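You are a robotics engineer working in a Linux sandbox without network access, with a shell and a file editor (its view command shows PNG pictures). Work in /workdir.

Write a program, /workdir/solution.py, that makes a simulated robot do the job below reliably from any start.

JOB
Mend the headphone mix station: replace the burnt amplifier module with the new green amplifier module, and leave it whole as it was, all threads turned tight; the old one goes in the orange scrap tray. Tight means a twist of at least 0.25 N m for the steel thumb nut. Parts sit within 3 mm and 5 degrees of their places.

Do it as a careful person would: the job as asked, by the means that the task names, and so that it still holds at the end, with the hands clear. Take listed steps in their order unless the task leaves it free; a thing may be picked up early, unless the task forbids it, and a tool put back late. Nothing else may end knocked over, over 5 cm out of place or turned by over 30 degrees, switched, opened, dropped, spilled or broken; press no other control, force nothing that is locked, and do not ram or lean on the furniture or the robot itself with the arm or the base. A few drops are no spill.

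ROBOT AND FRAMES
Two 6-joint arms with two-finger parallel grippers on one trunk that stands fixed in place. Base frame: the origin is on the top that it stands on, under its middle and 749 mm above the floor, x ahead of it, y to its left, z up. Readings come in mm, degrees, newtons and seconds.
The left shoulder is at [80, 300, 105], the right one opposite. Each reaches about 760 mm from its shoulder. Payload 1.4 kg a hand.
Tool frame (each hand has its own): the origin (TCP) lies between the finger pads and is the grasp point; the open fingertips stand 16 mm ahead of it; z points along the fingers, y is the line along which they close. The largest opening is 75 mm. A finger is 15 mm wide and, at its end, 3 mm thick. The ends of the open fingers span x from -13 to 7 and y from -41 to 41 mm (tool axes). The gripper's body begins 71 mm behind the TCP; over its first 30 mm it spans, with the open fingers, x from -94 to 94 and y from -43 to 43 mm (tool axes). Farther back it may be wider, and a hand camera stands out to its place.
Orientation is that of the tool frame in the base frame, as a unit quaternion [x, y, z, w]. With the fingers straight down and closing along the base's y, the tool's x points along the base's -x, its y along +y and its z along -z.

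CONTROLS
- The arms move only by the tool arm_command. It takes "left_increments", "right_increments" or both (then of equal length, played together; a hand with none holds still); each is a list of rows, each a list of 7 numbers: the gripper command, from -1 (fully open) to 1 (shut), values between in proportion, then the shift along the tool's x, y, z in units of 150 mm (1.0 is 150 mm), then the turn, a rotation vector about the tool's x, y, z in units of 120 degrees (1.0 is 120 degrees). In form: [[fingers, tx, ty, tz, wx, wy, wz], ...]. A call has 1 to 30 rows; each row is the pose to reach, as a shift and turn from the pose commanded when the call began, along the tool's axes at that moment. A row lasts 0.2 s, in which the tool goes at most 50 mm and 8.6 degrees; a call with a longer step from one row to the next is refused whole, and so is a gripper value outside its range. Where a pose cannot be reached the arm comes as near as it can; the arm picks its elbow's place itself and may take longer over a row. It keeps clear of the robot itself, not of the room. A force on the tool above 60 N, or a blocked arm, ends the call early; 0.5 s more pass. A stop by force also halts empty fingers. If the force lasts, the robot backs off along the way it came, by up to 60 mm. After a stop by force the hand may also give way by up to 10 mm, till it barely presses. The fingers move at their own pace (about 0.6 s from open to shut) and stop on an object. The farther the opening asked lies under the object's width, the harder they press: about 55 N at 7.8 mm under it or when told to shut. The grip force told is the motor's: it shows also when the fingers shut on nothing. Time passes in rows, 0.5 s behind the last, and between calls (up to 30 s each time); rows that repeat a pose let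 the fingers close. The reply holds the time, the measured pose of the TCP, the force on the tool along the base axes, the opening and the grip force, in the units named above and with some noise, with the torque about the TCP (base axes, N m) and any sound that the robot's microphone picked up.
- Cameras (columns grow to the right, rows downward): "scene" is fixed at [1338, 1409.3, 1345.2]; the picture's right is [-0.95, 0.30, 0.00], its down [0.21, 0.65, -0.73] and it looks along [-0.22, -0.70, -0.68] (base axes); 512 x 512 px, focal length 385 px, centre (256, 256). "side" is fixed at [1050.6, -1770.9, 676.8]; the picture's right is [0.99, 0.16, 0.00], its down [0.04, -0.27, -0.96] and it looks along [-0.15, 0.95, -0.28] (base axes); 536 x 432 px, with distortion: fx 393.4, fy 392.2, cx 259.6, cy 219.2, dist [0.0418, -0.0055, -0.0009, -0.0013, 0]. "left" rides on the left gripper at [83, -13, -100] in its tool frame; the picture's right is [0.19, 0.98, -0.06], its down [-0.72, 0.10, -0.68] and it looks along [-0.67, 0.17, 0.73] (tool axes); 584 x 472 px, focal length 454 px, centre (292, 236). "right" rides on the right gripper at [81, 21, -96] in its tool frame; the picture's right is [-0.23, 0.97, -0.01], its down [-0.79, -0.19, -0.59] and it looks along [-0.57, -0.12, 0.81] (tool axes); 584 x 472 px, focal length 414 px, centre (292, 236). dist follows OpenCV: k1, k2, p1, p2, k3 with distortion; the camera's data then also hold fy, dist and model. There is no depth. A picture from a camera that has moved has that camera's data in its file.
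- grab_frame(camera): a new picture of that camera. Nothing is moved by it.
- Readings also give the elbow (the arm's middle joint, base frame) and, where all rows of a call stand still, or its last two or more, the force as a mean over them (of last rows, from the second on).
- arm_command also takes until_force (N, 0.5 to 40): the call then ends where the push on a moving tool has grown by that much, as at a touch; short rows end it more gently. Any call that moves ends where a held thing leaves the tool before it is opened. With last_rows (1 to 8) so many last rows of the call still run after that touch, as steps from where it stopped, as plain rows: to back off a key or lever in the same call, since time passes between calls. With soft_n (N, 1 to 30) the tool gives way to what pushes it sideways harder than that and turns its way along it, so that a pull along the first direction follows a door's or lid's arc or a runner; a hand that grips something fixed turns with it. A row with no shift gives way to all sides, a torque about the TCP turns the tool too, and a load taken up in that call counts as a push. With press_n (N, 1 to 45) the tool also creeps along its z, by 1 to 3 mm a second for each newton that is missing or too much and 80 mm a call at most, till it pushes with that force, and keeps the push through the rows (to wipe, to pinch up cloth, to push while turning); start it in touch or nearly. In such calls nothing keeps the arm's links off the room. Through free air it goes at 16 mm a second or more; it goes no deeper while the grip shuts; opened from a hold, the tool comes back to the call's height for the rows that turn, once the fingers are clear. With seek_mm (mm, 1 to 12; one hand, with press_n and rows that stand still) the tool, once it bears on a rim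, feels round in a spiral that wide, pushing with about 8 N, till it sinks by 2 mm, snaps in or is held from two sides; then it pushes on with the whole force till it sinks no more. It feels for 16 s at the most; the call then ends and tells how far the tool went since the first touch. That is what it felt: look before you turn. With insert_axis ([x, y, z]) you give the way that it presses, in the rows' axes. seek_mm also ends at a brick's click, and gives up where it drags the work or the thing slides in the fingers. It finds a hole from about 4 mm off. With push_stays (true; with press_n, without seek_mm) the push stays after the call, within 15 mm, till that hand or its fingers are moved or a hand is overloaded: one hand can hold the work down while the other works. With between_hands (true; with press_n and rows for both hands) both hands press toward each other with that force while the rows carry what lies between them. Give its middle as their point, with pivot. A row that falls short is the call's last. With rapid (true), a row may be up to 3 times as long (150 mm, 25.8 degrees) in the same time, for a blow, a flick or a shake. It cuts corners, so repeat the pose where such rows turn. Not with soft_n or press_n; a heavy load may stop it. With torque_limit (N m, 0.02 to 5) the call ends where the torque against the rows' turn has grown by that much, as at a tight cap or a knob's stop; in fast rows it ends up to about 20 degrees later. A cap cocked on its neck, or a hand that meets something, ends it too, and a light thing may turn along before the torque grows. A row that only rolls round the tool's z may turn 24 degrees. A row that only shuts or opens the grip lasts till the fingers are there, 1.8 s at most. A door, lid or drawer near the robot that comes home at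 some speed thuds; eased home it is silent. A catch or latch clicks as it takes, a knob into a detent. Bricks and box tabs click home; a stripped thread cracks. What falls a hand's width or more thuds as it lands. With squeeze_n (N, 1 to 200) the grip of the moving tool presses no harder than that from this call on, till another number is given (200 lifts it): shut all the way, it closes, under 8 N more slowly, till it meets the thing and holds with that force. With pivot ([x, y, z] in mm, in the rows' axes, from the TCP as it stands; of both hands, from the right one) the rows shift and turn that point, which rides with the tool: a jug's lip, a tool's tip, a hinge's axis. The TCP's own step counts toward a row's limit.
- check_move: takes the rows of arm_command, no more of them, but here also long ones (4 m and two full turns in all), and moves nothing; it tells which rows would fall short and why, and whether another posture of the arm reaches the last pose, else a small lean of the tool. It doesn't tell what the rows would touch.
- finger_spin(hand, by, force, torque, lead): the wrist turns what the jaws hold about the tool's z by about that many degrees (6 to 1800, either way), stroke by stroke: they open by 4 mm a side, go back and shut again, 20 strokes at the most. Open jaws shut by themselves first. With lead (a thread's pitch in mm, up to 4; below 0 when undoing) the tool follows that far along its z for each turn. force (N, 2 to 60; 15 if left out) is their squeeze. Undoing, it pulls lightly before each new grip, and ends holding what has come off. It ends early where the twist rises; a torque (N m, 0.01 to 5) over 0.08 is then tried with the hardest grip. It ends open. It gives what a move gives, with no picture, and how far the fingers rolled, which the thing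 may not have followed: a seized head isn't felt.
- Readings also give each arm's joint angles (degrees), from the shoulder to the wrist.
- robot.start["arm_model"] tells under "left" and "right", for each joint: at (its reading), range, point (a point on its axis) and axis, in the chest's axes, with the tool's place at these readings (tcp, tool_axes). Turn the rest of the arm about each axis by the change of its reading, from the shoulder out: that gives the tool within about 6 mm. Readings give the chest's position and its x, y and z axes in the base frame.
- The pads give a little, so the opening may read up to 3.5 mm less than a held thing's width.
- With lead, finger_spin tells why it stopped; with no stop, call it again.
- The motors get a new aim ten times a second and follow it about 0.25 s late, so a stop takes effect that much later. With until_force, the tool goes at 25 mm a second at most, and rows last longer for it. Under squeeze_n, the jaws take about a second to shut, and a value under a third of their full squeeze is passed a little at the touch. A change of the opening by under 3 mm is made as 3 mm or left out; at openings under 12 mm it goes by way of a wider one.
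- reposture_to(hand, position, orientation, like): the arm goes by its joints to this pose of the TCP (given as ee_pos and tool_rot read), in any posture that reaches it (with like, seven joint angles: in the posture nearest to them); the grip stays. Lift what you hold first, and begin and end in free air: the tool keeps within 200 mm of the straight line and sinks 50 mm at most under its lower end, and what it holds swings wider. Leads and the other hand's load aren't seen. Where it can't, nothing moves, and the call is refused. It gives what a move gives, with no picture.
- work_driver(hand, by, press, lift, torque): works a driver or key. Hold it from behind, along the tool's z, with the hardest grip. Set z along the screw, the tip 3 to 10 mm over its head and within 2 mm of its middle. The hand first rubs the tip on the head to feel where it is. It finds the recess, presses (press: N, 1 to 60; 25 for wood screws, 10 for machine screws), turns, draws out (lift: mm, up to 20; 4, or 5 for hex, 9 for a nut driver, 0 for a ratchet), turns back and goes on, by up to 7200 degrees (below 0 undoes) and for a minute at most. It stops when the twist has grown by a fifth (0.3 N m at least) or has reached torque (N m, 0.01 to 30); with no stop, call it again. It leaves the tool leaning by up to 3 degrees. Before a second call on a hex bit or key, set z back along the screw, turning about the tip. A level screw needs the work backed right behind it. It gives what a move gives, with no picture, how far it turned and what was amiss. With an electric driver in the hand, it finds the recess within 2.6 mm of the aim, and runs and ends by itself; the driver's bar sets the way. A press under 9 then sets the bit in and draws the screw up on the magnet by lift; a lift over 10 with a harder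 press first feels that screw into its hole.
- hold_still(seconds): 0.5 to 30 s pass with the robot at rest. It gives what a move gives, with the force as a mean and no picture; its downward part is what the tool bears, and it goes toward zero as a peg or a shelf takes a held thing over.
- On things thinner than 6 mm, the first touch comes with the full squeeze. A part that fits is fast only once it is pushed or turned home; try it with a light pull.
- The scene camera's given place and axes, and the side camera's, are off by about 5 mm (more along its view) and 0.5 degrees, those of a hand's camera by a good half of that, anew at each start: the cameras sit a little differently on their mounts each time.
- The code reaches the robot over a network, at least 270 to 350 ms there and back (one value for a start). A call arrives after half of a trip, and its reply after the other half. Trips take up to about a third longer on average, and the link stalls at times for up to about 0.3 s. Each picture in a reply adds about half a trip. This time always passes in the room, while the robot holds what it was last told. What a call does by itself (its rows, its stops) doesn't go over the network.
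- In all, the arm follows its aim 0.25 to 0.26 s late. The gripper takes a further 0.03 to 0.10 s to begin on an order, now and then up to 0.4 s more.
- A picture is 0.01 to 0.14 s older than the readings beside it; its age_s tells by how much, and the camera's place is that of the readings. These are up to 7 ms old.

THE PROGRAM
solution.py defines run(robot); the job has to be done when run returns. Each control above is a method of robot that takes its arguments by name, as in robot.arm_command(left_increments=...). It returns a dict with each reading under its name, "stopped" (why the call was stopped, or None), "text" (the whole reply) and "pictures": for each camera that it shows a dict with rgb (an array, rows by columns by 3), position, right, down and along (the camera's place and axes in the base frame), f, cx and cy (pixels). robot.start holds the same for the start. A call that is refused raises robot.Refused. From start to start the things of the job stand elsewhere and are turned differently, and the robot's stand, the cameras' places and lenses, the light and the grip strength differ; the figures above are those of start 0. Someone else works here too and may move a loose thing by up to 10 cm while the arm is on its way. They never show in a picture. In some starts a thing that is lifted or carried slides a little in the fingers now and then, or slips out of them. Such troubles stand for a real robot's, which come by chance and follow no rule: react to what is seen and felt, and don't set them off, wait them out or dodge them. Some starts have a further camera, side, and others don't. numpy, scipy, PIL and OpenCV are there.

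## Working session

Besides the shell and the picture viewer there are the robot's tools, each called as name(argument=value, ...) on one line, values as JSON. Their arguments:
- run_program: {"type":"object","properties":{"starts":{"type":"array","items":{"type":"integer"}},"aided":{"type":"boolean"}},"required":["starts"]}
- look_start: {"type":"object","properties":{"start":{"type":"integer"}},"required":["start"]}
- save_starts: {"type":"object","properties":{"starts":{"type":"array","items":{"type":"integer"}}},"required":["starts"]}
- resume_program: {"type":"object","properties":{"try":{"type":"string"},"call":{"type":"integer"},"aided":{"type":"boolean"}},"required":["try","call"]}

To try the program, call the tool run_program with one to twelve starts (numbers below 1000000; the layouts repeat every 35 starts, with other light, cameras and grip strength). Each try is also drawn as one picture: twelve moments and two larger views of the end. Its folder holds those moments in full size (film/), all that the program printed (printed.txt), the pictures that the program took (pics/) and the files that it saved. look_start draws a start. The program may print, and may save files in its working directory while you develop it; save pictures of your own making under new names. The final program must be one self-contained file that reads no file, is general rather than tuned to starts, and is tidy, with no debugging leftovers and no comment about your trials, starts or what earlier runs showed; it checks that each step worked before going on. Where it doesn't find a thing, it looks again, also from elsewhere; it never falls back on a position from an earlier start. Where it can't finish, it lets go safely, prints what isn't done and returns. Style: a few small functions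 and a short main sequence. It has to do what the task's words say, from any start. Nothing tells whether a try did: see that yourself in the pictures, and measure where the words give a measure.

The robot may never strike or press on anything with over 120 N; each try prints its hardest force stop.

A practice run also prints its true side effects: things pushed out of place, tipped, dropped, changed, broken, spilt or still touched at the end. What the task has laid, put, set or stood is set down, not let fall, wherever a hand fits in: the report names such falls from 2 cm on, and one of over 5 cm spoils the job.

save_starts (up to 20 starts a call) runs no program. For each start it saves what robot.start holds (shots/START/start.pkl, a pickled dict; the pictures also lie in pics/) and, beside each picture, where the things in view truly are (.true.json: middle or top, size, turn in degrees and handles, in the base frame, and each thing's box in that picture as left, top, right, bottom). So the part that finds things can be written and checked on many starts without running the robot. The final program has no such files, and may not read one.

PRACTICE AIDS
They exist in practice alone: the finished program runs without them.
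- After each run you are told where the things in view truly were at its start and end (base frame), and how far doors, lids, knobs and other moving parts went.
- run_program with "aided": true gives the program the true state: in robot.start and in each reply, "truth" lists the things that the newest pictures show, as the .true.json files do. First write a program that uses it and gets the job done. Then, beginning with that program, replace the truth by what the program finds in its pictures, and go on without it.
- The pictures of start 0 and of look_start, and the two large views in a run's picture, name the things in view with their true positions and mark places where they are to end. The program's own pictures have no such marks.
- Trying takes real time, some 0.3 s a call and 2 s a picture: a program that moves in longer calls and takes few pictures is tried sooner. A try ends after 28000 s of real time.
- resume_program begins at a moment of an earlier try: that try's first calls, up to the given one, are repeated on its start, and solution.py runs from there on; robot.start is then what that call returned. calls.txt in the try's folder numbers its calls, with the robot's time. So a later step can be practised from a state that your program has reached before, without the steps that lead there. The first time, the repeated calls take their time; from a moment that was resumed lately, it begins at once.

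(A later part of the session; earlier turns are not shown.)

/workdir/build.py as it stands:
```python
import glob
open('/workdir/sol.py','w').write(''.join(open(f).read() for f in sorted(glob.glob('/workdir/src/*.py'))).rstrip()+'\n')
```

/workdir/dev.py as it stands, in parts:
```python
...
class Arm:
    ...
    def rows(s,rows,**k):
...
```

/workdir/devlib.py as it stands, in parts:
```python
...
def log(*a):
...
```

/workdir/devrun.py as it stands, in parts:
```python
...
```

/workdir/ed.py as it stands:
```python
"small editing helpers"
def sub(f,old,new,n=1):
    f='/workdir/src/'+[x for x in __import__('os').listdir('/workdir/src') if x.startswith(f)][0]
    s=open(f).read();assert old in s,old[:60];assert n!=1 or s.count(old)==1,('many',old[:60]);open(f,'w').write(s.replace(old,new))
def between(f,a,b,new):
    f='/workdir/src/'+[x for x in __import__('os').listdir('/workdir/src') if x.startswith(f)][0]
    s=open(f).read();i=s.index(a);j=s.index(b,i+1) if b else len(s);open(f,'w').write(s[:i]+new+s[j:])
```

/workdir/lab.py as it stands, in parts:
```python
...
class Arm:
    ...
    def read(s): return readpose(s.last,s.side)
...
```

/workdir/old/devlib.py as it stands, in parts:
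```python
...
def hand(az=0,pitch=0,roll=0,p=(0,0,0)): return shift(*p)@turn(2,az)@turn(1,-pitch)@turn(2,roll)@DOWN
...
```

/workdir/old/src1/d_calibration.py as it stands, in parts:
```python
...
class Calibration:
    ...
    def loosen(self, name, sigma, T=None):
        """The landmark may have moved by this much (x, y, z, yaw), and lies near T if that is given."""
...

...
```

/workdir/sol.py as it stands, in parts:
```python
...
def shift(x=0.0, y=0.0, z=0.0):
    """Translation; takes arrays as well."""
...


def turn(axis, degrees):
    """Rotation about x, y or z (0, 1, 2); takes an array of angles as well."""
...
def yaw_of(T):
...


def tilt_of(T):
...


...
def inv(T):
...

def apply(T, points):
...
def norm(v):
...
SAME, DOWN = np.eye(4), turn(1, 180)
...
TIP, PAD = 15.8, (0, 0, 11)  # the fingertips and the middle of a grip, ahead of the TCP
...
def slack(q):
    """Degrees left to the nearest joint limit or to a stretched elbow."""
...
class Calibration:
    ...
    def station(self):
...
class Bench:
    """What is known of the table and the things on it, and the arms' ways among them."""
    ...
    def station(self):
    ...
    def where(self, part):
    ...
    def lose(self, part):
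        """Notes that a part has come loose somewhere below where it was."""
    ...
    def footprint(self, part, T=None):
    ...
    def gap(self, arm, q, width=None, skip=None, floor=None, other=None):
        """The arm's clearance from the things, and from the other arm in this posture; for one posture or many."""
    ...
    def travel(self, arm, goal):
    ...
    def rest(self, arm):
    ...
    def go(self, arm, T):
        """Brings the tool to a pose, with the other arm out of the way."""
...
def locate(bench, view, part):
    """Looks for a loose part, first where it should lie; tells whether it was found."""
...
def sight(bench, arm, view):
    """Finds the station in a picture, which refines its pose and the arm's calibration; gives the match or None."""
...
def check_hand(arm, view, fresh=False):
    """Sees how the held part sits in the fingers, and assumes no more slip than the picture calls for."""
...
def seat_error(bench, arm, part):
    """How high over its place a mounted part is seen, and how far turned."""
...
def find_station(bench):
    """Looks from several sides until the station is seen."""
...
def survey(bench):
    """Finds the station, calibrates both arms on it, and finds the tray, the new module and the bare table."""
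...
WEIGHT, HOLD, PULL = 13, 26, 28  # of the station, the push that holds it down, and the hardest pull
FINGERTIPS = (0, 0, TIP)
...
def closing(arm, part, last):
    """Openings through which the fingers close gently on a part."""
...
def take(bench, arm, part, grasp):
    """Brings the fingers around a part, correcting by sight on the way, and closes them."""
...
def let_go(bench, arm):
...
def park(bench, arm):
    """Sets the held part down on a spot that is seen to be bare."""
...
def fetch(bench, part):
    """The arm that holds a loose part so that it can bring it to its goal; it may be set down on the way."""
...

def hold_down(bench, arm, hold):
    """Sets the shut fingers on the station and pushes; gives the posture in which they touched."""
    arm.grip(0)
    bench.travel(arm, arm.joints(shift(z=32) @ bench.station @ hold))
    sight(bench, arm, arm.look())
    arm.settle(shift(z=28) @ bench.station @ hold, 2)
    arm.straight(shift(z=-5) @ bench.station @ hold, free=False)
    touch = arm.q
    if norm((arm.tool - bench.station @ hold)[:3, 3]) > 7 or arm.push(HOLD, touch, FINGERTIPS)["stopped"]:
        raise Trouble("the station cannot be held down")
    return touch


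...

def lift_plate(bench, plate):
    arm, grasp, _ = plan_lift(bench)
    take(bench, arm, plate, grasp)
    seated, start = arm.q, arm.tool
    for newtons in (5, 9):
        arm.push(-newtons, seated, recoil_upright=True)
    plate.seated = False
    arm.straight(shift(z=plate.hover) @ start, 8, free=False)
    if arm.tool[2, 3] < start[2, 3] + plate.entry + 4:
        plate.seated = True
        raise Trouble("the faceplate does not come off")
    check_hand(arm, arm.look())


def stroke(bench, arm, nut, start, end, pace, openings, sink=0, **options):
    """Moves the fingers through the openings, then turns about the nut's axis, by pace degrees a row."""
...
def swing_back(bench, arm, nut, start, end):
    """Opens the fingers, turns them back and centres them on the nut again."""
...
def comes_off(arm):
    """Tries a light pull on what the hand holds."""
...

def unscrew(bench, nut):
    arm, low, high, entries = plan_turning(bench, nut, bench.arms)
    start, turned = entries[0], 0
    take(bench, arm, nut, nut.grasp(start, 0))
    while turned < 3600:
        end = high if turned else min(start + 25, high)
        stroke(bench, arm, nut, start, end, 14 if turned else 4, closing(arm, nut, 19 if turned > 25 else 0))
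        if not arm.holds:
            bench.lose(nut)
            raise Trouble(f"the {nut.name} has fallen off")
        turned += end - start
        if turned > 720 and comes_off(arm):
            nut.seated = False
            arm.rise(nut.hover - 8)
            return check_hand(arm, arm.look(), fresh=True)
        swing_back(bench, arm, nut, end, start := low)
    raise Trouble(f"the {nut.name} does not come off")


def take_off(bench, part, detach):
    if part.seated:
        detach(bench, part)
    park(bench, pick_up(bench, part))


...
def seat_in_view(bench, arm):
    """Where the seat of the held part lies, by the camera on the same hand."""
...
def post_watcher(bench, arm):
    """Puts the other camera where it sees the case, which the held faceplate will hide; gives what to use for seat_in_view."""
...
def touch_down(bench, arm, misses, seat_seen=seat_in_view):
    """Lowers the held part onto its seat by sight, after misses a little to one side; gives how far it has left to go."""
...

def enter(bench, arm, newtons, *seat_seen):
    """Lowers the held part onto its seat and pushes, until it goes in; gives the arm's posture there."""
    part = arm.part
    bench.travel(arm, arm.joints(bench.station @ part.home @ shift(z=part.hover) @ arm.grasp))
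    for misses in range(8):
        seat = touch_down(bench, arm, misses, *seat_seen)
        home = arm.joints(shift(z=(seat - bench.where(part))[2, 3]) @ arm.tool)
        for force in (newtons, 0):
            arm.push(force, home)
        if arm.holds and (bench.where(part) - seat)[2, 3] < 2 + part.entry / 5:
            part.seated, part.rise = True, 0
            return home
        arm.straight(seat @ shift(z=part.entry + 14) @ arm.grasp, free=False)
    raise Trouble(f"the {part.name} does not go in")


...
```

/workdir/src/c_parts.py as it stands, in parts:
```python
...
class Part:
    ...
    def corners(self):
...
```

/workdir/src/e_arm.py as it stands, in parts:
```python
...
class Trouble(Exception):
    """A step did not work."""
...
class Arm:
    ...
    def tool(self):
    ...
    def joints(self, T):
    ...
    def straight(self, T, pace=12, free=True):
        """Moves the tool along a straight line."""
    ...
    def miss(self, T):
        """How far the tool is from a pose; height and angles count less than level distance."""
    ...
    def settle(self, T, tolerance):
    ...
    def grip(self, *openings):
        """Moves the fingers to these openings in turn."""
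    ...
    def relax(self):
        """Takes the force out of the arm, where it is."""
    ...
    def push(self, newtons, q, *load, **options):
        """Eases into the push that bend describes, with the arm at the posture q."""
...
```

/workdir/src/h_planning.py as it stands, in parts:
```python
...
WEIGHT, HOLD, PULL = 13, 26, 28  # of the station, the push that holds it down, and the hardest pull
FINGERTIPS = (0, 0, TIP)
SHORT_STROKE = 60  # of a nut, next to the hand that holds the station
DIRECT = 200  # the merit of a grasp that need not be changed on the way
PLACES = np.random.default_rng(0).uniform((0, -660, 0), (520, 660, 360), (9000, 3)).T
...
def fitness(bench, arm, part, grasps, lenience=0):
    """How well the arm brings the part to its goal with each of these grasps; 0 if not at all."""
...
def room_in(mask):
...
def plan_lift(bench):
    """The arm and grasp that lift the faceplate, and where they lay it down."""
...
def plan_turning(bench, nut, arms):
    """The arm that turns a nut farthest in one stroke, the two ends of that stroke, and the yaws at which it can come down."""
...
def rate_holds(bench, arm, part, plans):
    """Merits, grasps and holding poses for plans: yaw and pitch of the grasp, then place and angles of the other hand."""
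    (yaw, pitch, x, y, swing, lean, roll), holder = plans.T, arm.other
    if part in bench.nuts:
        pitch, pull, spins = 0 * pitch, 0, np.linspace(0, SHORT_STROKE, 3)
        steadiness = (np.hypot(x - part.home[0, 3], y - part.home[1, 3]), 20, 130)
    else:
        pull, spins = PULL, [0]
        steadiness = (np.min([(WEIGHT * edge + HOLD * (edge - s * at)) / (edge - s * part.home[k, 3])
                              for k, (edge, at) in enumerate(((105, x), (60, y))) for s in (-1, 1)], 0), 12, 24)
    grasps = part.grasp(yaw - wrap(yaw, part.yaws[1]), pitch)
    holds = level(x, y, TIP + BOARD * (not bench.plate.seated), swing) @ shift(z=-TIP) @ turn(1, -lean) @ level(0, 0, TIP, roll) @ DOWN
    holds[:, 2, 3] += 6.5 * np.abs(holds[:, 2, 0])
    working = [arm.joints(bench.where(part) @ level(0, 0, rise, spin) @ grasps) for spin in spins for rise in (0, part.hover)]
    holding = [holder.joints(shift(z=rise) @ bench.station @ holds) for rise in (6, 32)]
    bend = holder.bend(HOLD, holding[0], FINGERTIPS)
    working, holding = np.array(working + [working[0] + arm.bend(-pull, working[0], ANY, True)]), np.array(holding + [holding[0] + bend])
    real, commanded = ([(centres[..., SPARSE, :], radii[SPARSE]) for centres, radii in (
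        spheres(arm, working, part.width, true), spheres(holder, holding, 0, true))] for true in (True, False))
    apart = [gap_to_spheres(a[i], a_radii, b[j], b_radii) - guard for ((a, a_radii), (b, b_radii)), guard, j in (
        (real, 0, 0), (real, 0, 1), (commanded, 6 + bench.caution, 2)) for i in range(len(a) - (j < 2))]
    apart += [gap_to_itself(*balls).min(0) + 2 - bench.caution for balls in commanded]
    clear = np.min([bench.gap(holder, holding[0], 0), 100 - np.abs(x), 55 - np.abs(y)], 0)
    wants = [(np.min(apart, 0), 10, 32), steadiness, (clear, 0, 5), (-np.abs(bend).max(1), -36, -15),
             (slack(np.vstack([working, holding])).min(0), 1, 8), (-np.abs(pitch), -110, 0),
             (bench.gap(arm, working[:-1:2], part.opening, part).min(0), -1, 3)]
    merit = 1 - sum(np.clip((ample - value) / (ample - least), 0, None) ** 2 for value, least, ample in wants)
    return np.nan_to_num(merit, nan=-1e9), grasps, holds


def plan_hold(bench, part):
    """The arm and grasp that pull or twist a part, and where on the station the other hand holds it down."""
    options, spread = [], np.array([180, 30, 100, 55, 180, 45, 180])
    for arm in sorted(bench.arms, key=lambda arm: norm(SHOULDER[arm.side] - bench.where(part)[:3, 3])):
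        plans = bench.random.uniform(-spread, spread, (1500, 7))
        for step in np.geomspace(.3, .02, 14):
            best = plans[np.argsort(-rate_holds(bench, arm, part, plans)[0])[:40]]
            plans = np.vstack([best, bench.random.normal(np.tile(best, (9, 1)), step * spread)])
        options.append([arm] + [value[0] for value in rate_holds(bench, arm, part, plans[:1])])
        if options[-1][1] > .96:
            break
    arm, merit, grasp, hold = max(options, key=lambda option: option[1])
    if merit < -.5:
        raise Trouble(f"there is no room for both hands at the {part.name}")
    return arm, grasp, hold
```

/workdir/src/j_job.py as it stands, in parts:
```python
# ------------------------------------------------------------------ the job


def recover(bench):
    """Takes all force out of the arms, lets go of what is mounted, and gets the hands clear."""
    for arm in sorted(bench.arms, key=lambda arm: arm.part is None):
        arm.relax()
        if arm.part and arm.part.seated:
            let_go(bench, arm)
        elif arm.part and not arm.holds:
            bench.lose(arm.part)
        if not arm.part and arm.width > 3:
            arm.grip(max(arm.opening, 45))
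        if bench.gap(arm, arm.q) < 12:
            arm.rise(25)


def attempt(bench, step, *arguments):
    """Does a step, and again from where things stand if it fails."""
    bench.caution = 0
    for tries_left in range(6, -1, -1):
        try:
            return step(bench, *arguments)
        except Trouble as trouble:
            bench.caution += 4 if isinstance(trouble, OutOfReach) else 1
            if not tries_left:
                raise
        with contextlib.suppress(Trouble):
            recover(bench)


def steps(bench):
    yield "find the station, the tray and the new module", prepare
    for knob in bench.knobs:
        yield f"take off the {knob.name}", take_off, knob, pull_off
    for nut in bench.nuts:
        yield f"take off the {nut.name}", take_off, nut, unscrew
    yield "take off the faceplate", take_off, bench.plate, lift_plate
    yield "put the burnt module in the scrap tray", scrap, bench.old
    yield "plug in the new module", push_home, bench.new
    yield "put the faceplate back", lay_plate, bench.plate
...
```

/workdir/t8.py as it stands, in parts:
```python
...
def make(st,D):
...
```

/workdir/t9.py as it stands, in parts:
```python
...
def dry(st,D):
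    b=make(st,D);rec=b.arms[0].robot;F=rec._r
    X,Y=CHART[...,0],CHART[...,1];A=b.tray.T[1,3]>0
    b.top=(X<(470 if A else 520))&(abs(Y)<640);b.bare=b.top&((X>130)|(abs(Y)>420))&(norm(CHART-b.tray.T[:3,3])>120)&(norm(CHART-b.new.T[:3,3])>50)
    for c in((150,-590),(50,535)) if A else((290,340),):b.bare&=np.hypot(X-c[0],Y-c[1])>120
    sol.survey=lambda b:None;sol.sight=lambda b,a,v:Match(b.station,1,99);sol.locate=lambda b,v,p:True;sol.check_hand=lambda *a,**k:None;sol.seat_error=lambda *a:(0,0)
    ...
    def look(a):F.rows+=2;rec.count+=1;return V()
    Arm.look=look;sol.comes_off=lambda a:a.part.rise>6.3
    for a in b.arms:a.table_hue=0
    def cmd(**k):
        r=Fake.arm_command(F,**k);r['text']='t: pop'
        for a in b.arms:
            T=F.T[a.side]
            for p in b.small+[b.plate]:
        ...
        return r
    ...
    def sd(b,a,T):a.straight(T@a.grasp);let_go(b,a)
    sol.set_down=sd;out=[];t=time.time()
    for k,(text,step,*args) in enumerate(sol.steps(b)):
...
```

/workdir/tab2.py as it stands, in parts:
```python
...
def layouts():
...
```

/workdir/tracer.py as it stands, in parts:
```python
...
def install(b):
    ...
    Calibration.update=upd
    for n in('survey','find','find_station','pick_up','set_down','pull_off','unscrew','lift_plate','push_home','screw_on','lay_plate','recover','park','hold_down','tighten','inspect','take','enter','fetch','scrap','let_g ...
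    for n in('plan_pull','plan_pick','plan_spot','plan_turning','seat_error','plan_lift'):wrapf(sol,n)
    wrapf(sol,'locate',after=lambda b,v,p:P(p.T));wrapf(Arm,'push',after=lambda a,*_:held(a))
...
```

```bash
cd /workdir && cat > /tmp/e2.py <<'EOF'
import sys;sys.path.insert(0,'/workdir')
from ed import *
between('i','def hold_down','def lift_plate','''@contextlib.contextmanager
def pressing(bench, arm, hold, newtons=HOLD):
    """Keeps the shut fingers pressed on a spot of the station."""
    arm.grip(0)
    bench.travel(arm, arm.joints(shift(z=32) @ bench.station @ hold))
    sight(bench, arm, arm.look())
    arm.settle(shift(z=28) @ bench.station @ hold, 2)
    arm.straight(shift(z=-5) @ bench.station @ hold, free=False)
    touch = arm.q
    if norm((arm.tool - bench.station @ hold)[:3, 3]) > 7 or (reply := arm.push(newtons, touch, FINGERTIPS))["stopped"]:
        raise Trouble("the station cannot be held down")
    yield reply
    arm.push(0, touch, FINGERTIPS)
    arm.rise(32)


def pull_off(bench, part):
    """Pulls a knob or module off, harder and harder, while the other hand holds the station down."""
    arm, grasp, hold = plan_hold(bench, part)
    take(bench, arm, part, grasp)
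    with pressing(bench, arm.other, hold):
        seated, start = arm.q, arm.tool
        for newtons in range(7, PULL + 1, 3):
            reply = arm.push(-newtons, seated, recoil_upright=True)
            if not arm.holds or "pop" in reply["text"] or arm.tool[2, 3] - start[2, 3] > 8 + .6 * newtons:
                break
        else:
            raise Trouble(f"the {part.name} does not come off")
        part.seated, part.clicked = not arm.holds, False
        arm.straight(shift(z=part.hover) @ start, free=False)
    check_hand(arm, view := arm.look())
    sight(bench, arm, view)


''')
between('i','def unscrew','def take_off','''def loosen(bench, nut):
    """Breaks a nut loose while the other hand keeps the station from turning along."""
    arm, grasp, hold = plan_hold(bench, nut)
    take(bench, arm, nut, grasp)
    with pressing(bench, arm.other, hold):
        stroke(bench, arm, nut, low := yaw_of(grasp @ DOWN), low + SHORT_STROKE, 4, [0])
    let_go(bench, arm)


def unscrew(bench, nut):
    if nut.rise < .1:
        loosen(bench, nut)
    arm, low, high, entries = plan_turning(bench, nut, bench.arms)
    start, turned = entries[0], 0
    take(bench, arm, nut, nut.grasp(start, 0))
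    while turned < 3600:
        stroke(bench, arm, nut, start, high, 14, closing(arm, nut, 19))
        if not arm.holds:
            bench.lose(nut)
            raise Trouble(f"the {nut.name} has fallen off")
        turned += high - start
        if nut.rise > 2 and comes_off(arm):
            nut.seated = False
            arm.rise(nut.hover - 8)
            return check_hand(arm, arm.look(), fresh=True)
        swing_back(bench, arm, nut, high, start := low)
    raise Trouble(f"the {nut.name} does not come off")


''')
between('i','def enter(',None,'''def learn_from_miss(bench, arm):
    """A part that rests on the rim of its seat shows how far from the camera it truly is."""
    seat, held = seat_in_view(bench, arm), bench.where(arm.part)
    ray = apply(held, arm.part.pinch) - (arm.tool @ arm.mount)[:3, 3]
    error = arm.part.entry - (held - seat)[2, 3]
    if abs(error) < 2.5 and arm.part is bench.new:
        arm.grasp = inv(shift(*ray * error / ray[2]) @ held) @ arm.tool
    return error


def enter(bench, arm, newtons, seat_seen=seat_in_view):
    """Lowers the held part onto its seat and pushes, until it goes in; gives the arm's posture there."""
    part = arm.part
    bench.travel(arm, arm.joints(bench.station @ part.home @ shift(z=part.hover) @ arm.grasp))
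    for misses in range(8):
        seat = touch_down(bench, arm, misses, seat_seen)
        home = arm.joints(shift(z=(seat - bench.where(part))[2, 3]) @ arm.tool)
        part.clicked = snaps(arm, newtons, home)
        if part.clicked or arm.holds and (bench.where(part) - seat)[2, 3] < 3.5:
            part.seated, part.rise = True, 0
            return home
        if seat_seen is seat_in_view:
            learn_from_miss(bench, arm)
        arm.straight(seat @ shift(z=part.entry + 14) @ arm.grasp, free=False)
    raise Trouble(f"the {part.name} does not go in")


def snaps(arm, newtons, posture):
    """Pushes the held part down, eases off, and tells whether it was heard to snap in."""
    return "snap" in arm.push(newtons, posture)["text"] + arm.push(0, posture)["text"]


def push_home(bench, part):
    """Mounts a knob or module; if it does not snap in from the grip, the fingertips press on its top."""
    if not part.seated:
        arm = fetch(bench, part)
        bench.rest(arm.other)
        home = enter(bench, arm, 22)
        part.clicked = part.clicked or snaps(arm, 34, home)
        let_go(bench, arm)
    upright = part.grasp(np.array(part.yaws), 0)
    arm = min(bench.arms, key=lambda arm: (not fitness(bench, arm, part, upright, 3).any(), arm.miss(bench.where(part) @ upright[0])))
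    if not part.clicked:
        bench.rest(arm.other)
        on_top = part.home @ shift(z=part.corners[:, 2].max() + TIP - upright[0, 2, 3])
        with pressing(bench, arm, on_top @ upright[fitness(bench, arm, part, upright, 3).argmax()], 46):
            pass
    rise, spin = seat_error(bench, arm, part)
    if rise > 2.5 or abs(spin) > 4.5:
        pull_off(bench, part)
        raise Trouble(f"the {part.name} does not sit right")


def lay_plate(bench, plate):
    arm = fetch(bench, plate)
    enter(bench, arm, 1, post_watcher(bench, arm))
    let_go(bench, arm)
    plate.seated = False
    if not locate(bench, arm.look(), plate) or norm((plate.T - bench.station)[:3, 3] * (.3, .3, 1)) > 3 or tilt_of(plate.T) > 1.8:
        raise Trouble("the faceplate does not sit right")
    plate.seated = True


def start_thread(bench, nut):
    """Sets a nut on its stud and turns it until the thread holds; gives the arm and the ends of its stroke."""
    arm, low, high, entries = plan_turning(bench, nut, [fetch(bench, nut)])
    for misses in range(6):
        arm.grasp = turn(2, entries[-1] - yaw_of(arm.grasp @ DOWN)) @ arm.grasp
        bench.go(arm, bench.station @ nut.home @ shift(z=nut.hover) @ arm.grasp)
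        touch_down(bench, arm, misses)
        nut.seated, nut.rise = True, nut.entry
        if high > entries[-1]:
            stroke(bench, arm, nut, entries[-1], high, 10, [0], sink=5)
        stroke(bench, arm, nut, high, low, 10, [0], sink=5)
        if not comes_off(arm):
            return arm, low, high
        nut.seated = False
    raise Trouble(f"the {nut.name} does not catch the thread")


def tighten(bench, nut):
    """Turns a nut until it resists with a twist of TIGHT, while the other hand keeps the station from turning along."""
    arm, grasp, hold = plan_hold(bench, nut)
    low = yaw_of(grasp @ DOWN)
    take(bench, arm, nut, nut.grasp(high := low + SHORT_STROKE, 0))
    with pressing(bench, arm.other, hold):
        for _ in range(40):
            if "torque" in str(stroke(bench, arm, nut, high, low, 3, closing(arm, nut, 0), torque_limit=TIGHT)["stopped"]):
                break
            swing_back(bench, arm, nut, low, high)
        else:
            raise Trouble(f"the {nut.name} does not get tight")
    let_go(bench, arm)
    nut.rise = max(seat_error(bench, arm, nut)[0] - .5, 0)
    if nut.rise > 1:
        unscrew(bench, nut)
        raise Trouble(f"the {nut.name} jams")


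def screw_on(bench, nut):
    """Runs a nut down in long strokes until just short of its seat, and turns it tight."""
    if not nut.seated:
        arm, low, high = start_thread(bench, nut)
        while nut.rise > .2:
            swing_back(bench, arm, nut, low, high)
            end = max(low, high - 360 * (nut.rise - .08))
            if stroke(bench, arm, nut, high, end, 14, closing(arm, nut, 20), torque_limit=.2)["stopped"]:
                break
        let_go(bench, arm)
    tighten(bench, nut)


''')
sub('h','FINGERTIPS = (0','TIGHT = .5  # N m, with a margin for the wrist\'s friction\nFINGERTIPS = (0')
open('/workdir/src/j_job.py','w').write('''# ------------------------------------------------------------------ the job


def recover(bench):
    """Takes all force out of the arms, gets the hands clear and empty, and sees where the station stands."""
    for arm in sorted(bench.arms, key=lambda arm: arm.part is None):
        with contextlib.suppress(Trouble):
            arm.relax()
            if arm.part and arm.part.seated:
                let_go(bench, arm)
            elif arm.part and not arm.holds:
                bench.lose(arm.part)
            if not arm.part and arm.width > 3:
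                arm.grip(max(arm.opening, 45))
            if bench.gap(arm, arm.q) < 12:
                arm.rise(25)
    for arm in bench.arms:
        with contextlib.suppress(Trouble):
            if arm.part:
                park(bench, arm)
        if arm.part and not arm.holds:
            bench.lose(arm.part)
    with contextlib.suppress(Trouble):
        if bench.explored:
            find_station(bench)


def attempt(bench, step, *arguments):
    """Does a step, and again from where things stand if it fails."""
    bench.caution = 0
    for tries_left in range(6, -1, -1):
        try:
            return step(bench, *arguments)
        except Trouble as trouble:
            recover(bench)
            bench.caution += 4 if isinstance(trouble, OutOfReach) else 1
            if not tries_left:
                raise


def prepare(bench):
    survey(bench)
    bench.reserved = room_in(~bench.footprint(bench.plate, plan_lift(bench)[2])) < 20


def steps(bench):
    yield "find the station, the tray and the new module", prepare
    for knob in bench.knobs:
        yield f"take off the {knob.name}", take_off, knob, pull_off
    for nut in bench.nuts:
        yield f"take off the {nut.name}", take_off, nut, unscrew
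    yield "take off the faceplate", take_off, bench.plate, lift_plate
    yield "put the burnt module in the scrap tray", scrap, bench.old
    yield "plug in the new module", push_home, bench.new
    yield "put the faceplate back", lay_plate, bench.plate
    for nut in bench.nuts:
        yield f"screw the {nut.name} tight", screw_on, nut
    for knob in bench.knobs:
        yield f"put the {knob.name} back", push_home, knob


def run(robot):
    bench = Bench(robot)
    to_do = list(steps(bench))
    try:
        while to_do:
            attempt(bench, *to_do[0][1:])
            to_do.pop(0)
        print("The station is mended.")
    except Trouble as trouble:
        print(f"Stopped: {trouble}. Not done: {'; '.join(step[0] for step in to_do)}.")
    for arm in bench.arms * 2:
        with contextlib.suppress(Trouble):
            bench.rest(arm)
''')
EOF
python /tmp/e2.py && sed -i "s/'hold_down','tighten','inspect'/'loosen','tighten','start_thread'/; s/'plan_pull'/'plan_hold','learn_from_miss'/" tracer.py && python build.py && sed -i "s/r\['text'\]='t: pop'/r['text']='t: pop snap';r['stopped']='torque' if k.get('torque_limit',0)>.3 else None/" t9.py && export OMP_NUM_THREADS=1 && (timeout 560 python t9.py 3 26 9 13 1 7 > /tmp/a.txt 2>&1 & timeout 560 python t9.py 49 2 5 36 0 23 > /tmp/b.txt 2>&1; wait; cat /tmp/a.txt /tmp/b.txt)
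```

```text
3 0 51 44 46 45 45 [take off the left thumb nut: the left thumb nut does not come off] total 437 cpu 26
26 0 46 44 49 45 43 [take off the left thumb nut: the left thumb nut does not come off] total 430 cpu 29
9 0 52 46 43 44 45 [take off the left thumb nut: the left thumb nut does not come off] total 445 cpu 34
13 0 46 53 44 42 43 [take off the left thumb nut: the left thumb nut does not come off] total 431 cpu 25
1 0 63 44 44 43 44 [take off the left thumb nut: the left thumb nut does not come off] total 457 cpu 35
7 0 51 47 45 44 45 [take off the left thumb nut: the left thumb nut does not come off] total 447 cpu 32
49 0 49 42 41 41 46 [take off the left thumb nut: the left thumb nut does not come off] total 427 cpu 24
2 0 51 44 48 44 41 [take off the left thumb nut: the left thumb nut does not come off] total 431 cpu 24
5 0 54 49 44 43 46 [take off the left thumb nut: the left thumb nut does not come off] total 441 cpu 26
36 0 65 45 44 45 45 [take off the left thumb nut: the left thumb nut does not come off] total 457 cpu 34
0 0 53 49 51 45 48 [take off the left thumb nut: the left thumb nut does not come off] total 536 cpu 34
23 0 53 43 44 49 44 [take off the left thumb nut: the left thumb nut does not come off] total 444 cpu 26
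```

```bash
cd /workdir && sed -i "s/a.part.rise>6.3/a.part.rise>5.99/" t9.py && python - <<'EOF'
s=open('/workdir/t9.py').read()
s=s.replace("    sol.set_down=sd;","""    def rh(b,a,p,pl):
        r=rate_holds(b,a,p,pl)
        if len(pl)==1 and p in b.nuts:out.append('(%s%.2f)'%(a.side[0],max(r[0][0],-9)))
        return r
    sol.rate_holds=rh;sol.set_down=sd;""")
open('/workdir/t9.py','w').write(s)
EOF
export OMP_NUM_THREADS=1 && (timeout 570 python t9.py 3 26 9 13 1 7 10 11 20 > /tmp/a.txt 2>&1 & timeout 570 python t9.py 49 2 5 36 0 23 24 33 18 > /tmp/b.txt 2>&1; wait; cat /tmp/a.txt /tmp/b.txt)
```

```text
3 0 51 44 46 45 45 (r1.00) 146 (r0.96) 148 26 59 48 70 (r1.00) 165 (r0.90) (l1.00) 159 41 29 32 29 38 total 1221 cpu 73
26 0 46 44 49 45 43 (r1.00) 141 (l-0.42) (r-9.00) 275 33 88 42 52 (r1.00) [screw the left thumb nut tight: the station cannot be held down] total 1007 cpu 64
9 0 52 46 43 44 45 (r0.83) (l-9.00) 154 (r1.00) 146 31 52 49 51 (r0.83) (l-9.00) 154 (r1.00) 155 40 36 27 29 28 total 1183 cpu 72
13 0 46 53 44 42 43 (r1.00) 154 (l1.00) 150 29 51 39 49 (r1.00) 169 (l1.00) 149 40 39 32 36 40 total 1205 cpu 59
1 0 63 44 44 43 44 (r0.87) (l-9.00) 157 (r1.00) 147 25 52 64 42 (r0.86) (l-9.00) 164 (r1.00) 158 38 32 32 33 28 total 1211 cpu 66
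7 0 51 47 45 44 45 (r0.92) (l-9.00) 154 (r1.00) 146 27 54 41 37 (r0.93) (l-9.00) 166 (r1.00) 167 36 34 28 31 32 total 1183 cpu 66
10 0 51 41 52 41 42 (r-0.21) (l1.00) 145 (r1.00) 152 33 46 39 41 (r0.12) (l1.00) 181 (r1.00) 164 40 30 30 28 31 total 1188 cpu 63
11 0 50 41 47 48 44 (r1.00) 147 (r1.00) 149 26 50 42 43 (r0.99) 162 (r1.00) 156 33 32 28 32 32 total 1161 cpu 51
49 0 49 42 41 41 46 (r1.00) 146 (l0.92) (r-9.00) 154 31 78 48 55 (r1.00) 151 (l0.91) (r-9.00) 161 38 32 32 32 40 total 1219 cpu 77
2 0 51 44 48 44 41 (r1.00) 144 (l1.00) 146 32 88 41 50 (r1.00) 154 (l1.00) 157 40 30 37 33 35 total 1216 cpu 60
5 0 54 49 44 43 46 (r1.00) 144 (r0.66) (l-9.00) 168 25 78 63 46 (r1.00) 155 (r0.71) (l-9.00) 159 43 30 31 33 33 total 1244 cpu 75
36 0 65 45 44 45 45 (r0.87) (l-9.00) 151 (r1.00) 147 25 58 98 42 (r0.86) (l-9.00) 171 (r1.00) 151 38 30 34 33 28 total 1250 cpu 71
0 0 53 49 51 45 48 (r0.76) (l-9.00) 197 (r0.82) (l-1.00) 153 30 82 47 56 (r0.76) (l-9.00) 209 (r0.84) (l-1.00) 165 36 33 29 28 28 total 1341 cpu 76
23 0 53 43 44 49 44 (r0.96) 150 (r1.00) 151 27 48 54 42 (r0.95) (l-9.00) 167 (r1.00) 156 39 35 31 31 31 total 1194 cpu 60
24 0 45 48 50 48 48 (r0.99) 141 (r1.00) 153 30 50 49 40 (r0.99) 150 (r1.00) 152 32 34 35 32 31 total 1167 cpu 52
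33 0 54 51 48 42 45 (r1.00) 143 (r1.00) 150 24 46 44 42 (r1.00) 155 (r1.00) 166 36 27 40 36 36 total 1185 cpu 57
```

```bash
cd /workdir && cat > /tmp/e3.py <<'EOF'
import sys;sys.path.insert(0,'/workdir')
from ed import *
sub('h',"SHORT_STROKE = 60  # of a nut, next to the hand that holds the station\n","")
sub('h','''    """Merits, grasps and holding poses for plans: yaw and pitch of the grasp, then place and angles of the other hand."""
    (yaw, pitch, x, y, swing, lean, roll), holder = plans.T, arm.other
    if part in bench.nuts:
        pitch, pull, spins = 0 * pitch, 0, np.linspace(0, SHORT_STROKE, 3)
        steadiness = (np.hypot(x - part.home[0, 3], y - part.home[1, 3]), 20, 130)
    else:
        pull, spins = PULL, [0]
        steadiness = (np.min([(WEIGHT * edge + HOLD * (edge - s * at)) / (edge - s * part.home[k, 3])
                              for k, (edge, at) in enumerate(((105, x), (60, y))) for s in (-1, 1)], 0), 12, 24)
''','''    """Merits, grasps and holding poses for plans: the grasp's stroke, yaw and pitch, then place and angles of the other hand.

    Each want is a measure, the least of it that will do, and how much of it is ample.
    """
    (span, yaw, pitch, x, y, swing, lean, roll), holder = plans.T, arm.other
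    if part in bench.nuts:
        pitch, pull, spins = 0 * pitch, 0, np.linspace(0, span, 3)
        wants = [(np.hypot(x - part.home[0, 3], y - part.home[1, 3]), 20, 130), (-np.abs(span - 65), -42, -3)]
    else:
        bearable = [(WEIGHT * edge + HOLD * (edge - s * at)) / (edge - s * part.home[k, 3])
                    for k, (edge, at) in enumerate(((105, x), (60, y))) for s in (-1, 1)]
        pull, spins, wants = PULL, [0], [(np.min(bearable, 0), 12, 24), (-np.abs(pitch), -110, 0)]
''')
sub('h','''    wants = [(np.min(apart, 0), 10, 32), steadiness, (clear, 0, 5), (-np.abs(bend).max(1), -36, -15),
             (slack(np.vstack([working, holding])).min(0), 1, 8), (-np.abs(pitch), -110, 0),
             (bench.gap(arm, working[:-1:2], part.opening, part).min(0), -1, 3)]
''','''    wants += [(np.min(apart, 0), 10, 32), (clear, 0, 5), (-np.abs(bend).max(1), -36, -15),
              (slack(np.vstack([working, holding])).min(0), 1, 8), (bench.gap(arm, working[:-1:2], part.opening, part).min(0), -1, 3)]
''')
sub('h','''and where on the station the other hand holds it down."""
    options, spread = [], np.array([180,''','''where the other hand holds the station down, and the twist's stroke."""
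    options, spread = [], np.array([70, 180,''')
sub('h','(1500, 7)','(1500, 8)')
sub('h','rate_holds(bench, arm, part, plans[:1])])','rate_holds(bench, arm, part, plans[:1])] + [plans[0, 0]])')
sub('h','arm, merit, grasp, hold = max','arm, merit, *plan = max')
sub('h','    return arm, grasp, hold\n','    return arm, *plan\n')
sub('i','''    arm, grasp, hold = plan_hold(bench, part)''','''    arm, grasp, hold, _ = plan_hold(bench, part)''')
sub('i','''    arm, grasp, hold = plan_hold(bench, nut)''','''    arm, grasp, hold, span = plan_hold(bench, nut)''',2)
sub('i','SHORT_STROKE','span',2)
EOF
python /tmp/e3.py && python build.py && cat t8.py | head -30 && cat > t10.py <<'EOF'
"merits of the two-handed plans on all layouts"
from t8 import *
L=layouts();os.chdir('/tmp')
for st in (map(int,sys.argv[2:]) if sys.argv[2:] else sorted(L)[int(sys.argv[1])::2]):
    b=make(st,L[st]);out=[]
    def rh(b,a,p,pl):
        r=rate_holds(b,a,p,pl)
        if len(pl)==1:out.append('%s%.2f/%.0f/%.0f'%(a.side[0],max(r[0][0],-9),pl[0,0],norm(pl[0,3:5]-p.home[:2,3])))
        return r
    sol.rate_holds=rh
    for k in b.knobs:k.seated=False
    for n in b.nuts:
        try:sol.plan_hold(b,n)
        except Trouble:out.append('FAIL')
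        out.append('|')
    print(st,*out,flush=True)
EOF
export OMP_NUM_THREADS=1; (python t10.py 0 > /tmp/a.txt 2>&1 & python t10.py 1 > /tmp/b.txt 2>&1; wait; cat /tmp/a.txt /tmp/b.txt | sort -n)
```

```text
from fake import *
from tab2 import layouts
import resource
def make(st,D):
    b=Bench(Rec(Fake(st)));S=D['mix station case'];b.calibration.restart_station(level(*S['centre'][:2],S['centre'][2]+14,S['yaw']));b.explored=True
    t=D['orange scrap tray'];b.tray.T=level(*t['centre'][:2],t['centre'][2]-11,t['yaw'])
    m=D.get('green amplifier module',dict(centre=[332,313,14],yaw=40));b.new.T=level(*m['centre'],m['yaw'])@turn(0,m.get('tilt') or 0)@shift(z=-12)
    return b
if __name__=='__main__':
  L=layouts()
  for st in map(int,sys.argv[1:]):
    b=make(st,L[st]);out=[];t=time.time()
    for p in b.knobs+[b.old]:
        if p is b.old:
            for n in b.nuts:
                try:a,y0,y1=plan_turning(b,n,b.arms);out.append(f'N{a.side[0]}{y1-y0}')
                except Trouble:out.append('Nfail')
                n.seated=False
            b.plate.seated=False
        try:a,g,h=plan_pull(b,p);out.append('%s%.0f'%(a.side[0],b.why[0])+(' p%.0f g%.0f b%.0f c%.0f bend%.0f (%.0f,%.0f) l%.0f'%(tilt_of(g@DOWN),*b.why[1:]) if p is b.old else ''))
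        except Trouble:out.append('FAIL|')
        p.seated=False
    print(st,*out,'cpu%.0f'%(time.time()-t),flush=True)
  print(resource.getrusage(0).ru_maxrss/1e3)
0 r0.85/49/158 l-9.00/49/181 | r0.55/46/84 l0.29/40/172 |
1 r0.88/65/96 l-3.25/13/164 | r1.00/62/173 |
2 r1.00/66/156 | l1.00/65/163 |
3 r1.00/65/170 | r0.98/64/121 |
4 r1.00/63/184 | l1.00/66/149 |
5 r1.00/63/130 | r0.68/67/104 l-4.94/0/165 |
6 r1.00/64/155 | r1.00/62/135 |
7 r0.91/65/98 l-1.77/9/139 | r1.00/63/158 |
8 r1.00/64/166 | l1.00/64/187 |
9 r0.83/64/86 l-1.26/13/145 | r1.00/63/172 |
10 r0.08/35/134 l1.00/64/178 | r1.00/64/166 |
11 r0.99/64/126 | r1.00/64/177 |
12 r1.00/64/182 | l1.00/64/159 |
13 r1.00/66/160 | l1.00/66/155 |
15 r1.00/67/180 | r0.86/51/140 l1.00/64/179 |
16 l0.79/57/94 r0.97/58/157 | l1.00/65/155 |
17 r1.00/66/174 | l1.00/67/163 |
18 r1.00/65/179 | r0.68/52/112 l0.02/32/154 |
19 r1.00/67/160 | r0.72/64/84 l1.00/67/190 |
20 r0.57/45/79 l-0.64/35/168 | r1.00/63/173 |
21 r1.00/62/165 | l1.00/66/163 |
22 r1.00/66/176 | r0.86/64/115 l-2.22/9/156 |
23 r0.94/70/105 l-1.75/16/182 | r1.00/64/159 |
24 r0.99/61/150 | r1.00/66/176 |
25 r1.00/67/183 | l1.00/66/165 |
26 r1.00/64/147 | l0.27/43/188 r-1.50/33/178 |
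27 r1.00/66/183 | l1.00/66/166 |
28 r1.00/62/164 | r1.00/67/138 |
29 r1.00/68/153 | r1.00/65/176 |
30 r1.00/62/184 | l1.00/64/152 |
31 r1.00/67/162 | l1.00/63/183 |
32 r1.00/64/139 | l1.00/63/169 |
33 r1.00/62/188 | r1.00/67/144 |
34 r1.00/65/178 | l1.00/66/179 |
35 r0.76/62/173 l-9.00/49/181 | r0.68/66/84 l0.29/40/171 |
36 r0.86/67/96 l-3.30/13/112 | r1.00/67/171 |
49 r1.00/67/150 | l0.91/61/164 r-9.00/2/95 |
```

```bash
cd /workdir && cat > /tmp/t.py <<'EOF'
import sys;sys.path.insert(0,'/workdir')
from t9 import *
st=Arm.straight
def s2(a,T,pace=12,free=True):
    st(a,T,pace,free)
    if norm((a.tool-T)[:3,3])>4:print(a.side,(a.tool-T)[:3,3],a.lag.T,a.q,a.command)
Arm.straight=s2
L=layouts();os.chdir('/tmp');dry(26,L[26])
EOF
OMP_NUM_THREADS=1 python /tmp/t.py 2>&1 | tail -12 | cut -c1-260
```

```text
 [ 0.05  0.13  0.37  0.47  0.09  0.06]] [ 45.34  -6.47 119.62  47.34  14.43  34.39] [ 45.3   -6.38 119.48  47.43  14.39  34.46]
left [ 6.99 -4.46 15.85] [[-0.01 -0.07  0.12 -0.14 -0.05 -0.02]
 [ 0.05  0.05  0.05  0.05  0.05  0.05]] [-55.47  30.52  67.46  78.73  -0.94 101.43] [-55.51  30.42  67.64  78.56  -1.04 101.4 ]
left [ 1.71  0.37 -5.77] [[ 0.01  0.41  0.43 -0.84 -0.43 -0.04]
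 [ 0.05  0.17  0.12  0.15  0.06  0.05]] [-33.89  19.46  97.96  62.8   -0.62 -51.53] [-33.91  19.39  98.06  62.65  -0.67 -51.54]
left [-1.81 -0.41  9.36] [[-0.03 -0.09  0.07 -0.11 -0.09 -0.03]
 [ 0.05  0.05  0.05  0.05  0.05  0.05]] [-33.87  17.82  96.6   65.35   0.12 -51.36] [-33.89  17.75  96.71  65.2    0.07 -51.38]
left [ 2.32 -1.74  5.07] [[-0.    1.03  0.94  0.88  0.75 -0.1 ]
 [ 0.05  0.09  0.08  0.1   0.09  0.05]] [-55.57  30.49  74.11  73.37  -0.2  101.3 ] [-55.6   30.41  74.26  73.21  -0.3  101.27]
left [ -7.51   6.17 -12.02] [[ 0.01  0.9   0.78  0.58  0.91 -0.1 ]
 [ 0.05  0.18  0.15  0.05  0.05  0.05]] [-55.41  35.87  71.2   83.72   3.08 101.02] [-55.43  35.8   71.34  83.57   2.99 100.97]
26 0 46 43 47 48 40 (r1.00) 140 (l0.27) (r-1.50) 275 30 87 37 53 (r1.00) [screw the left thumb nut tight: the station cannot be held down] total 997 cpu 55
```

```bash
cd /workdir && sed -i 's/    bsave(.ckend.pkl.,b);return b/    bsave("ckend.pkl",b)\n    if last==99 and only is None and first<99:\n        for a in b.arms:b.rest(a)\n    return b/' devrun.py && cat > solution.py <<'EOF'
import sys;sys.path.insert(0,'/workdir')
from devrun import *
def run(robot):go(robot)
EOF
python -c "import solution"; tail -5 devrun.py; cat > sm.py <<'EOF'
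"summary of runs' logs: step times, troubles, sounds"
import sys,re,glob
for d in sorted(glob.glob(f'/workdir/runs/{sys.argv[1]}*')):
    print('###',d.split('/')[-1],open(d+'/printed.txt').read().strip()[-300:]);L=open(d+'/log.txt').read().split('\n');t=0;row=None;rows=[]
    for l in L:
        if l.startswith('=='):row=[l.split()[1],t,0,[]];rows.append(row)
        elif m:=re.match(r' *(\d+) t(\d+) >',l):
            t=int(m[2])
            if not row[3]:row[1]=t;row[3].append('@'+m[1])
        elif m:=re.match(r' *(\d+) x \w+: (.*)',l):
            if not any(m[2][:70] in e and m[1] in e for e in row[3]):row[3].append(f'X{m[1]} {m[2][:70]};')
        elif m:=re.match(r' *! (\d+) (.*)',l):
            if not re.fullmatch(r"\['heard: (pop|snap)'\]",m[2]):row[3].append(f'!{m[1]} '+('T' if 'torque grew' in m[2] else m[2][2:90]+';'))
        elif ' touch_down ' in l:row[2]+=1
        elif m:=re.search(r'(seat_error|learn_from_miss).*= (.*)',l):row[3].append(m[1][0]+re.sub(' +',' ',m[2].strip()))
    print(' | '.join(f'{r[0]}: {n[1]-r[1]}s'+(f' td{r[2]}' if r[2] else '')+' '+' '.join(r[3]) for r,n in zip(rows,rows[1:]+[[0,t]])))
EOF
python sm.py 042
```

```text
            except Trouble as e:print('FAILED',k,text,e);bsave('ckfail.pkl',b);return b
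    bsave("ckend.pkl",b)
    if last==99 and only is None and first<99:
        for a in b.arms:b.rest(a)
    return b
### 042_start3 
10: 1041s td3 @434 s[0.46 1.31] | 11: 57s td1 @497 | 14: 45s td1 @534 s[-0.23 -0.66] | 15: 61s td2 @560 s[0.74 1.66]
```

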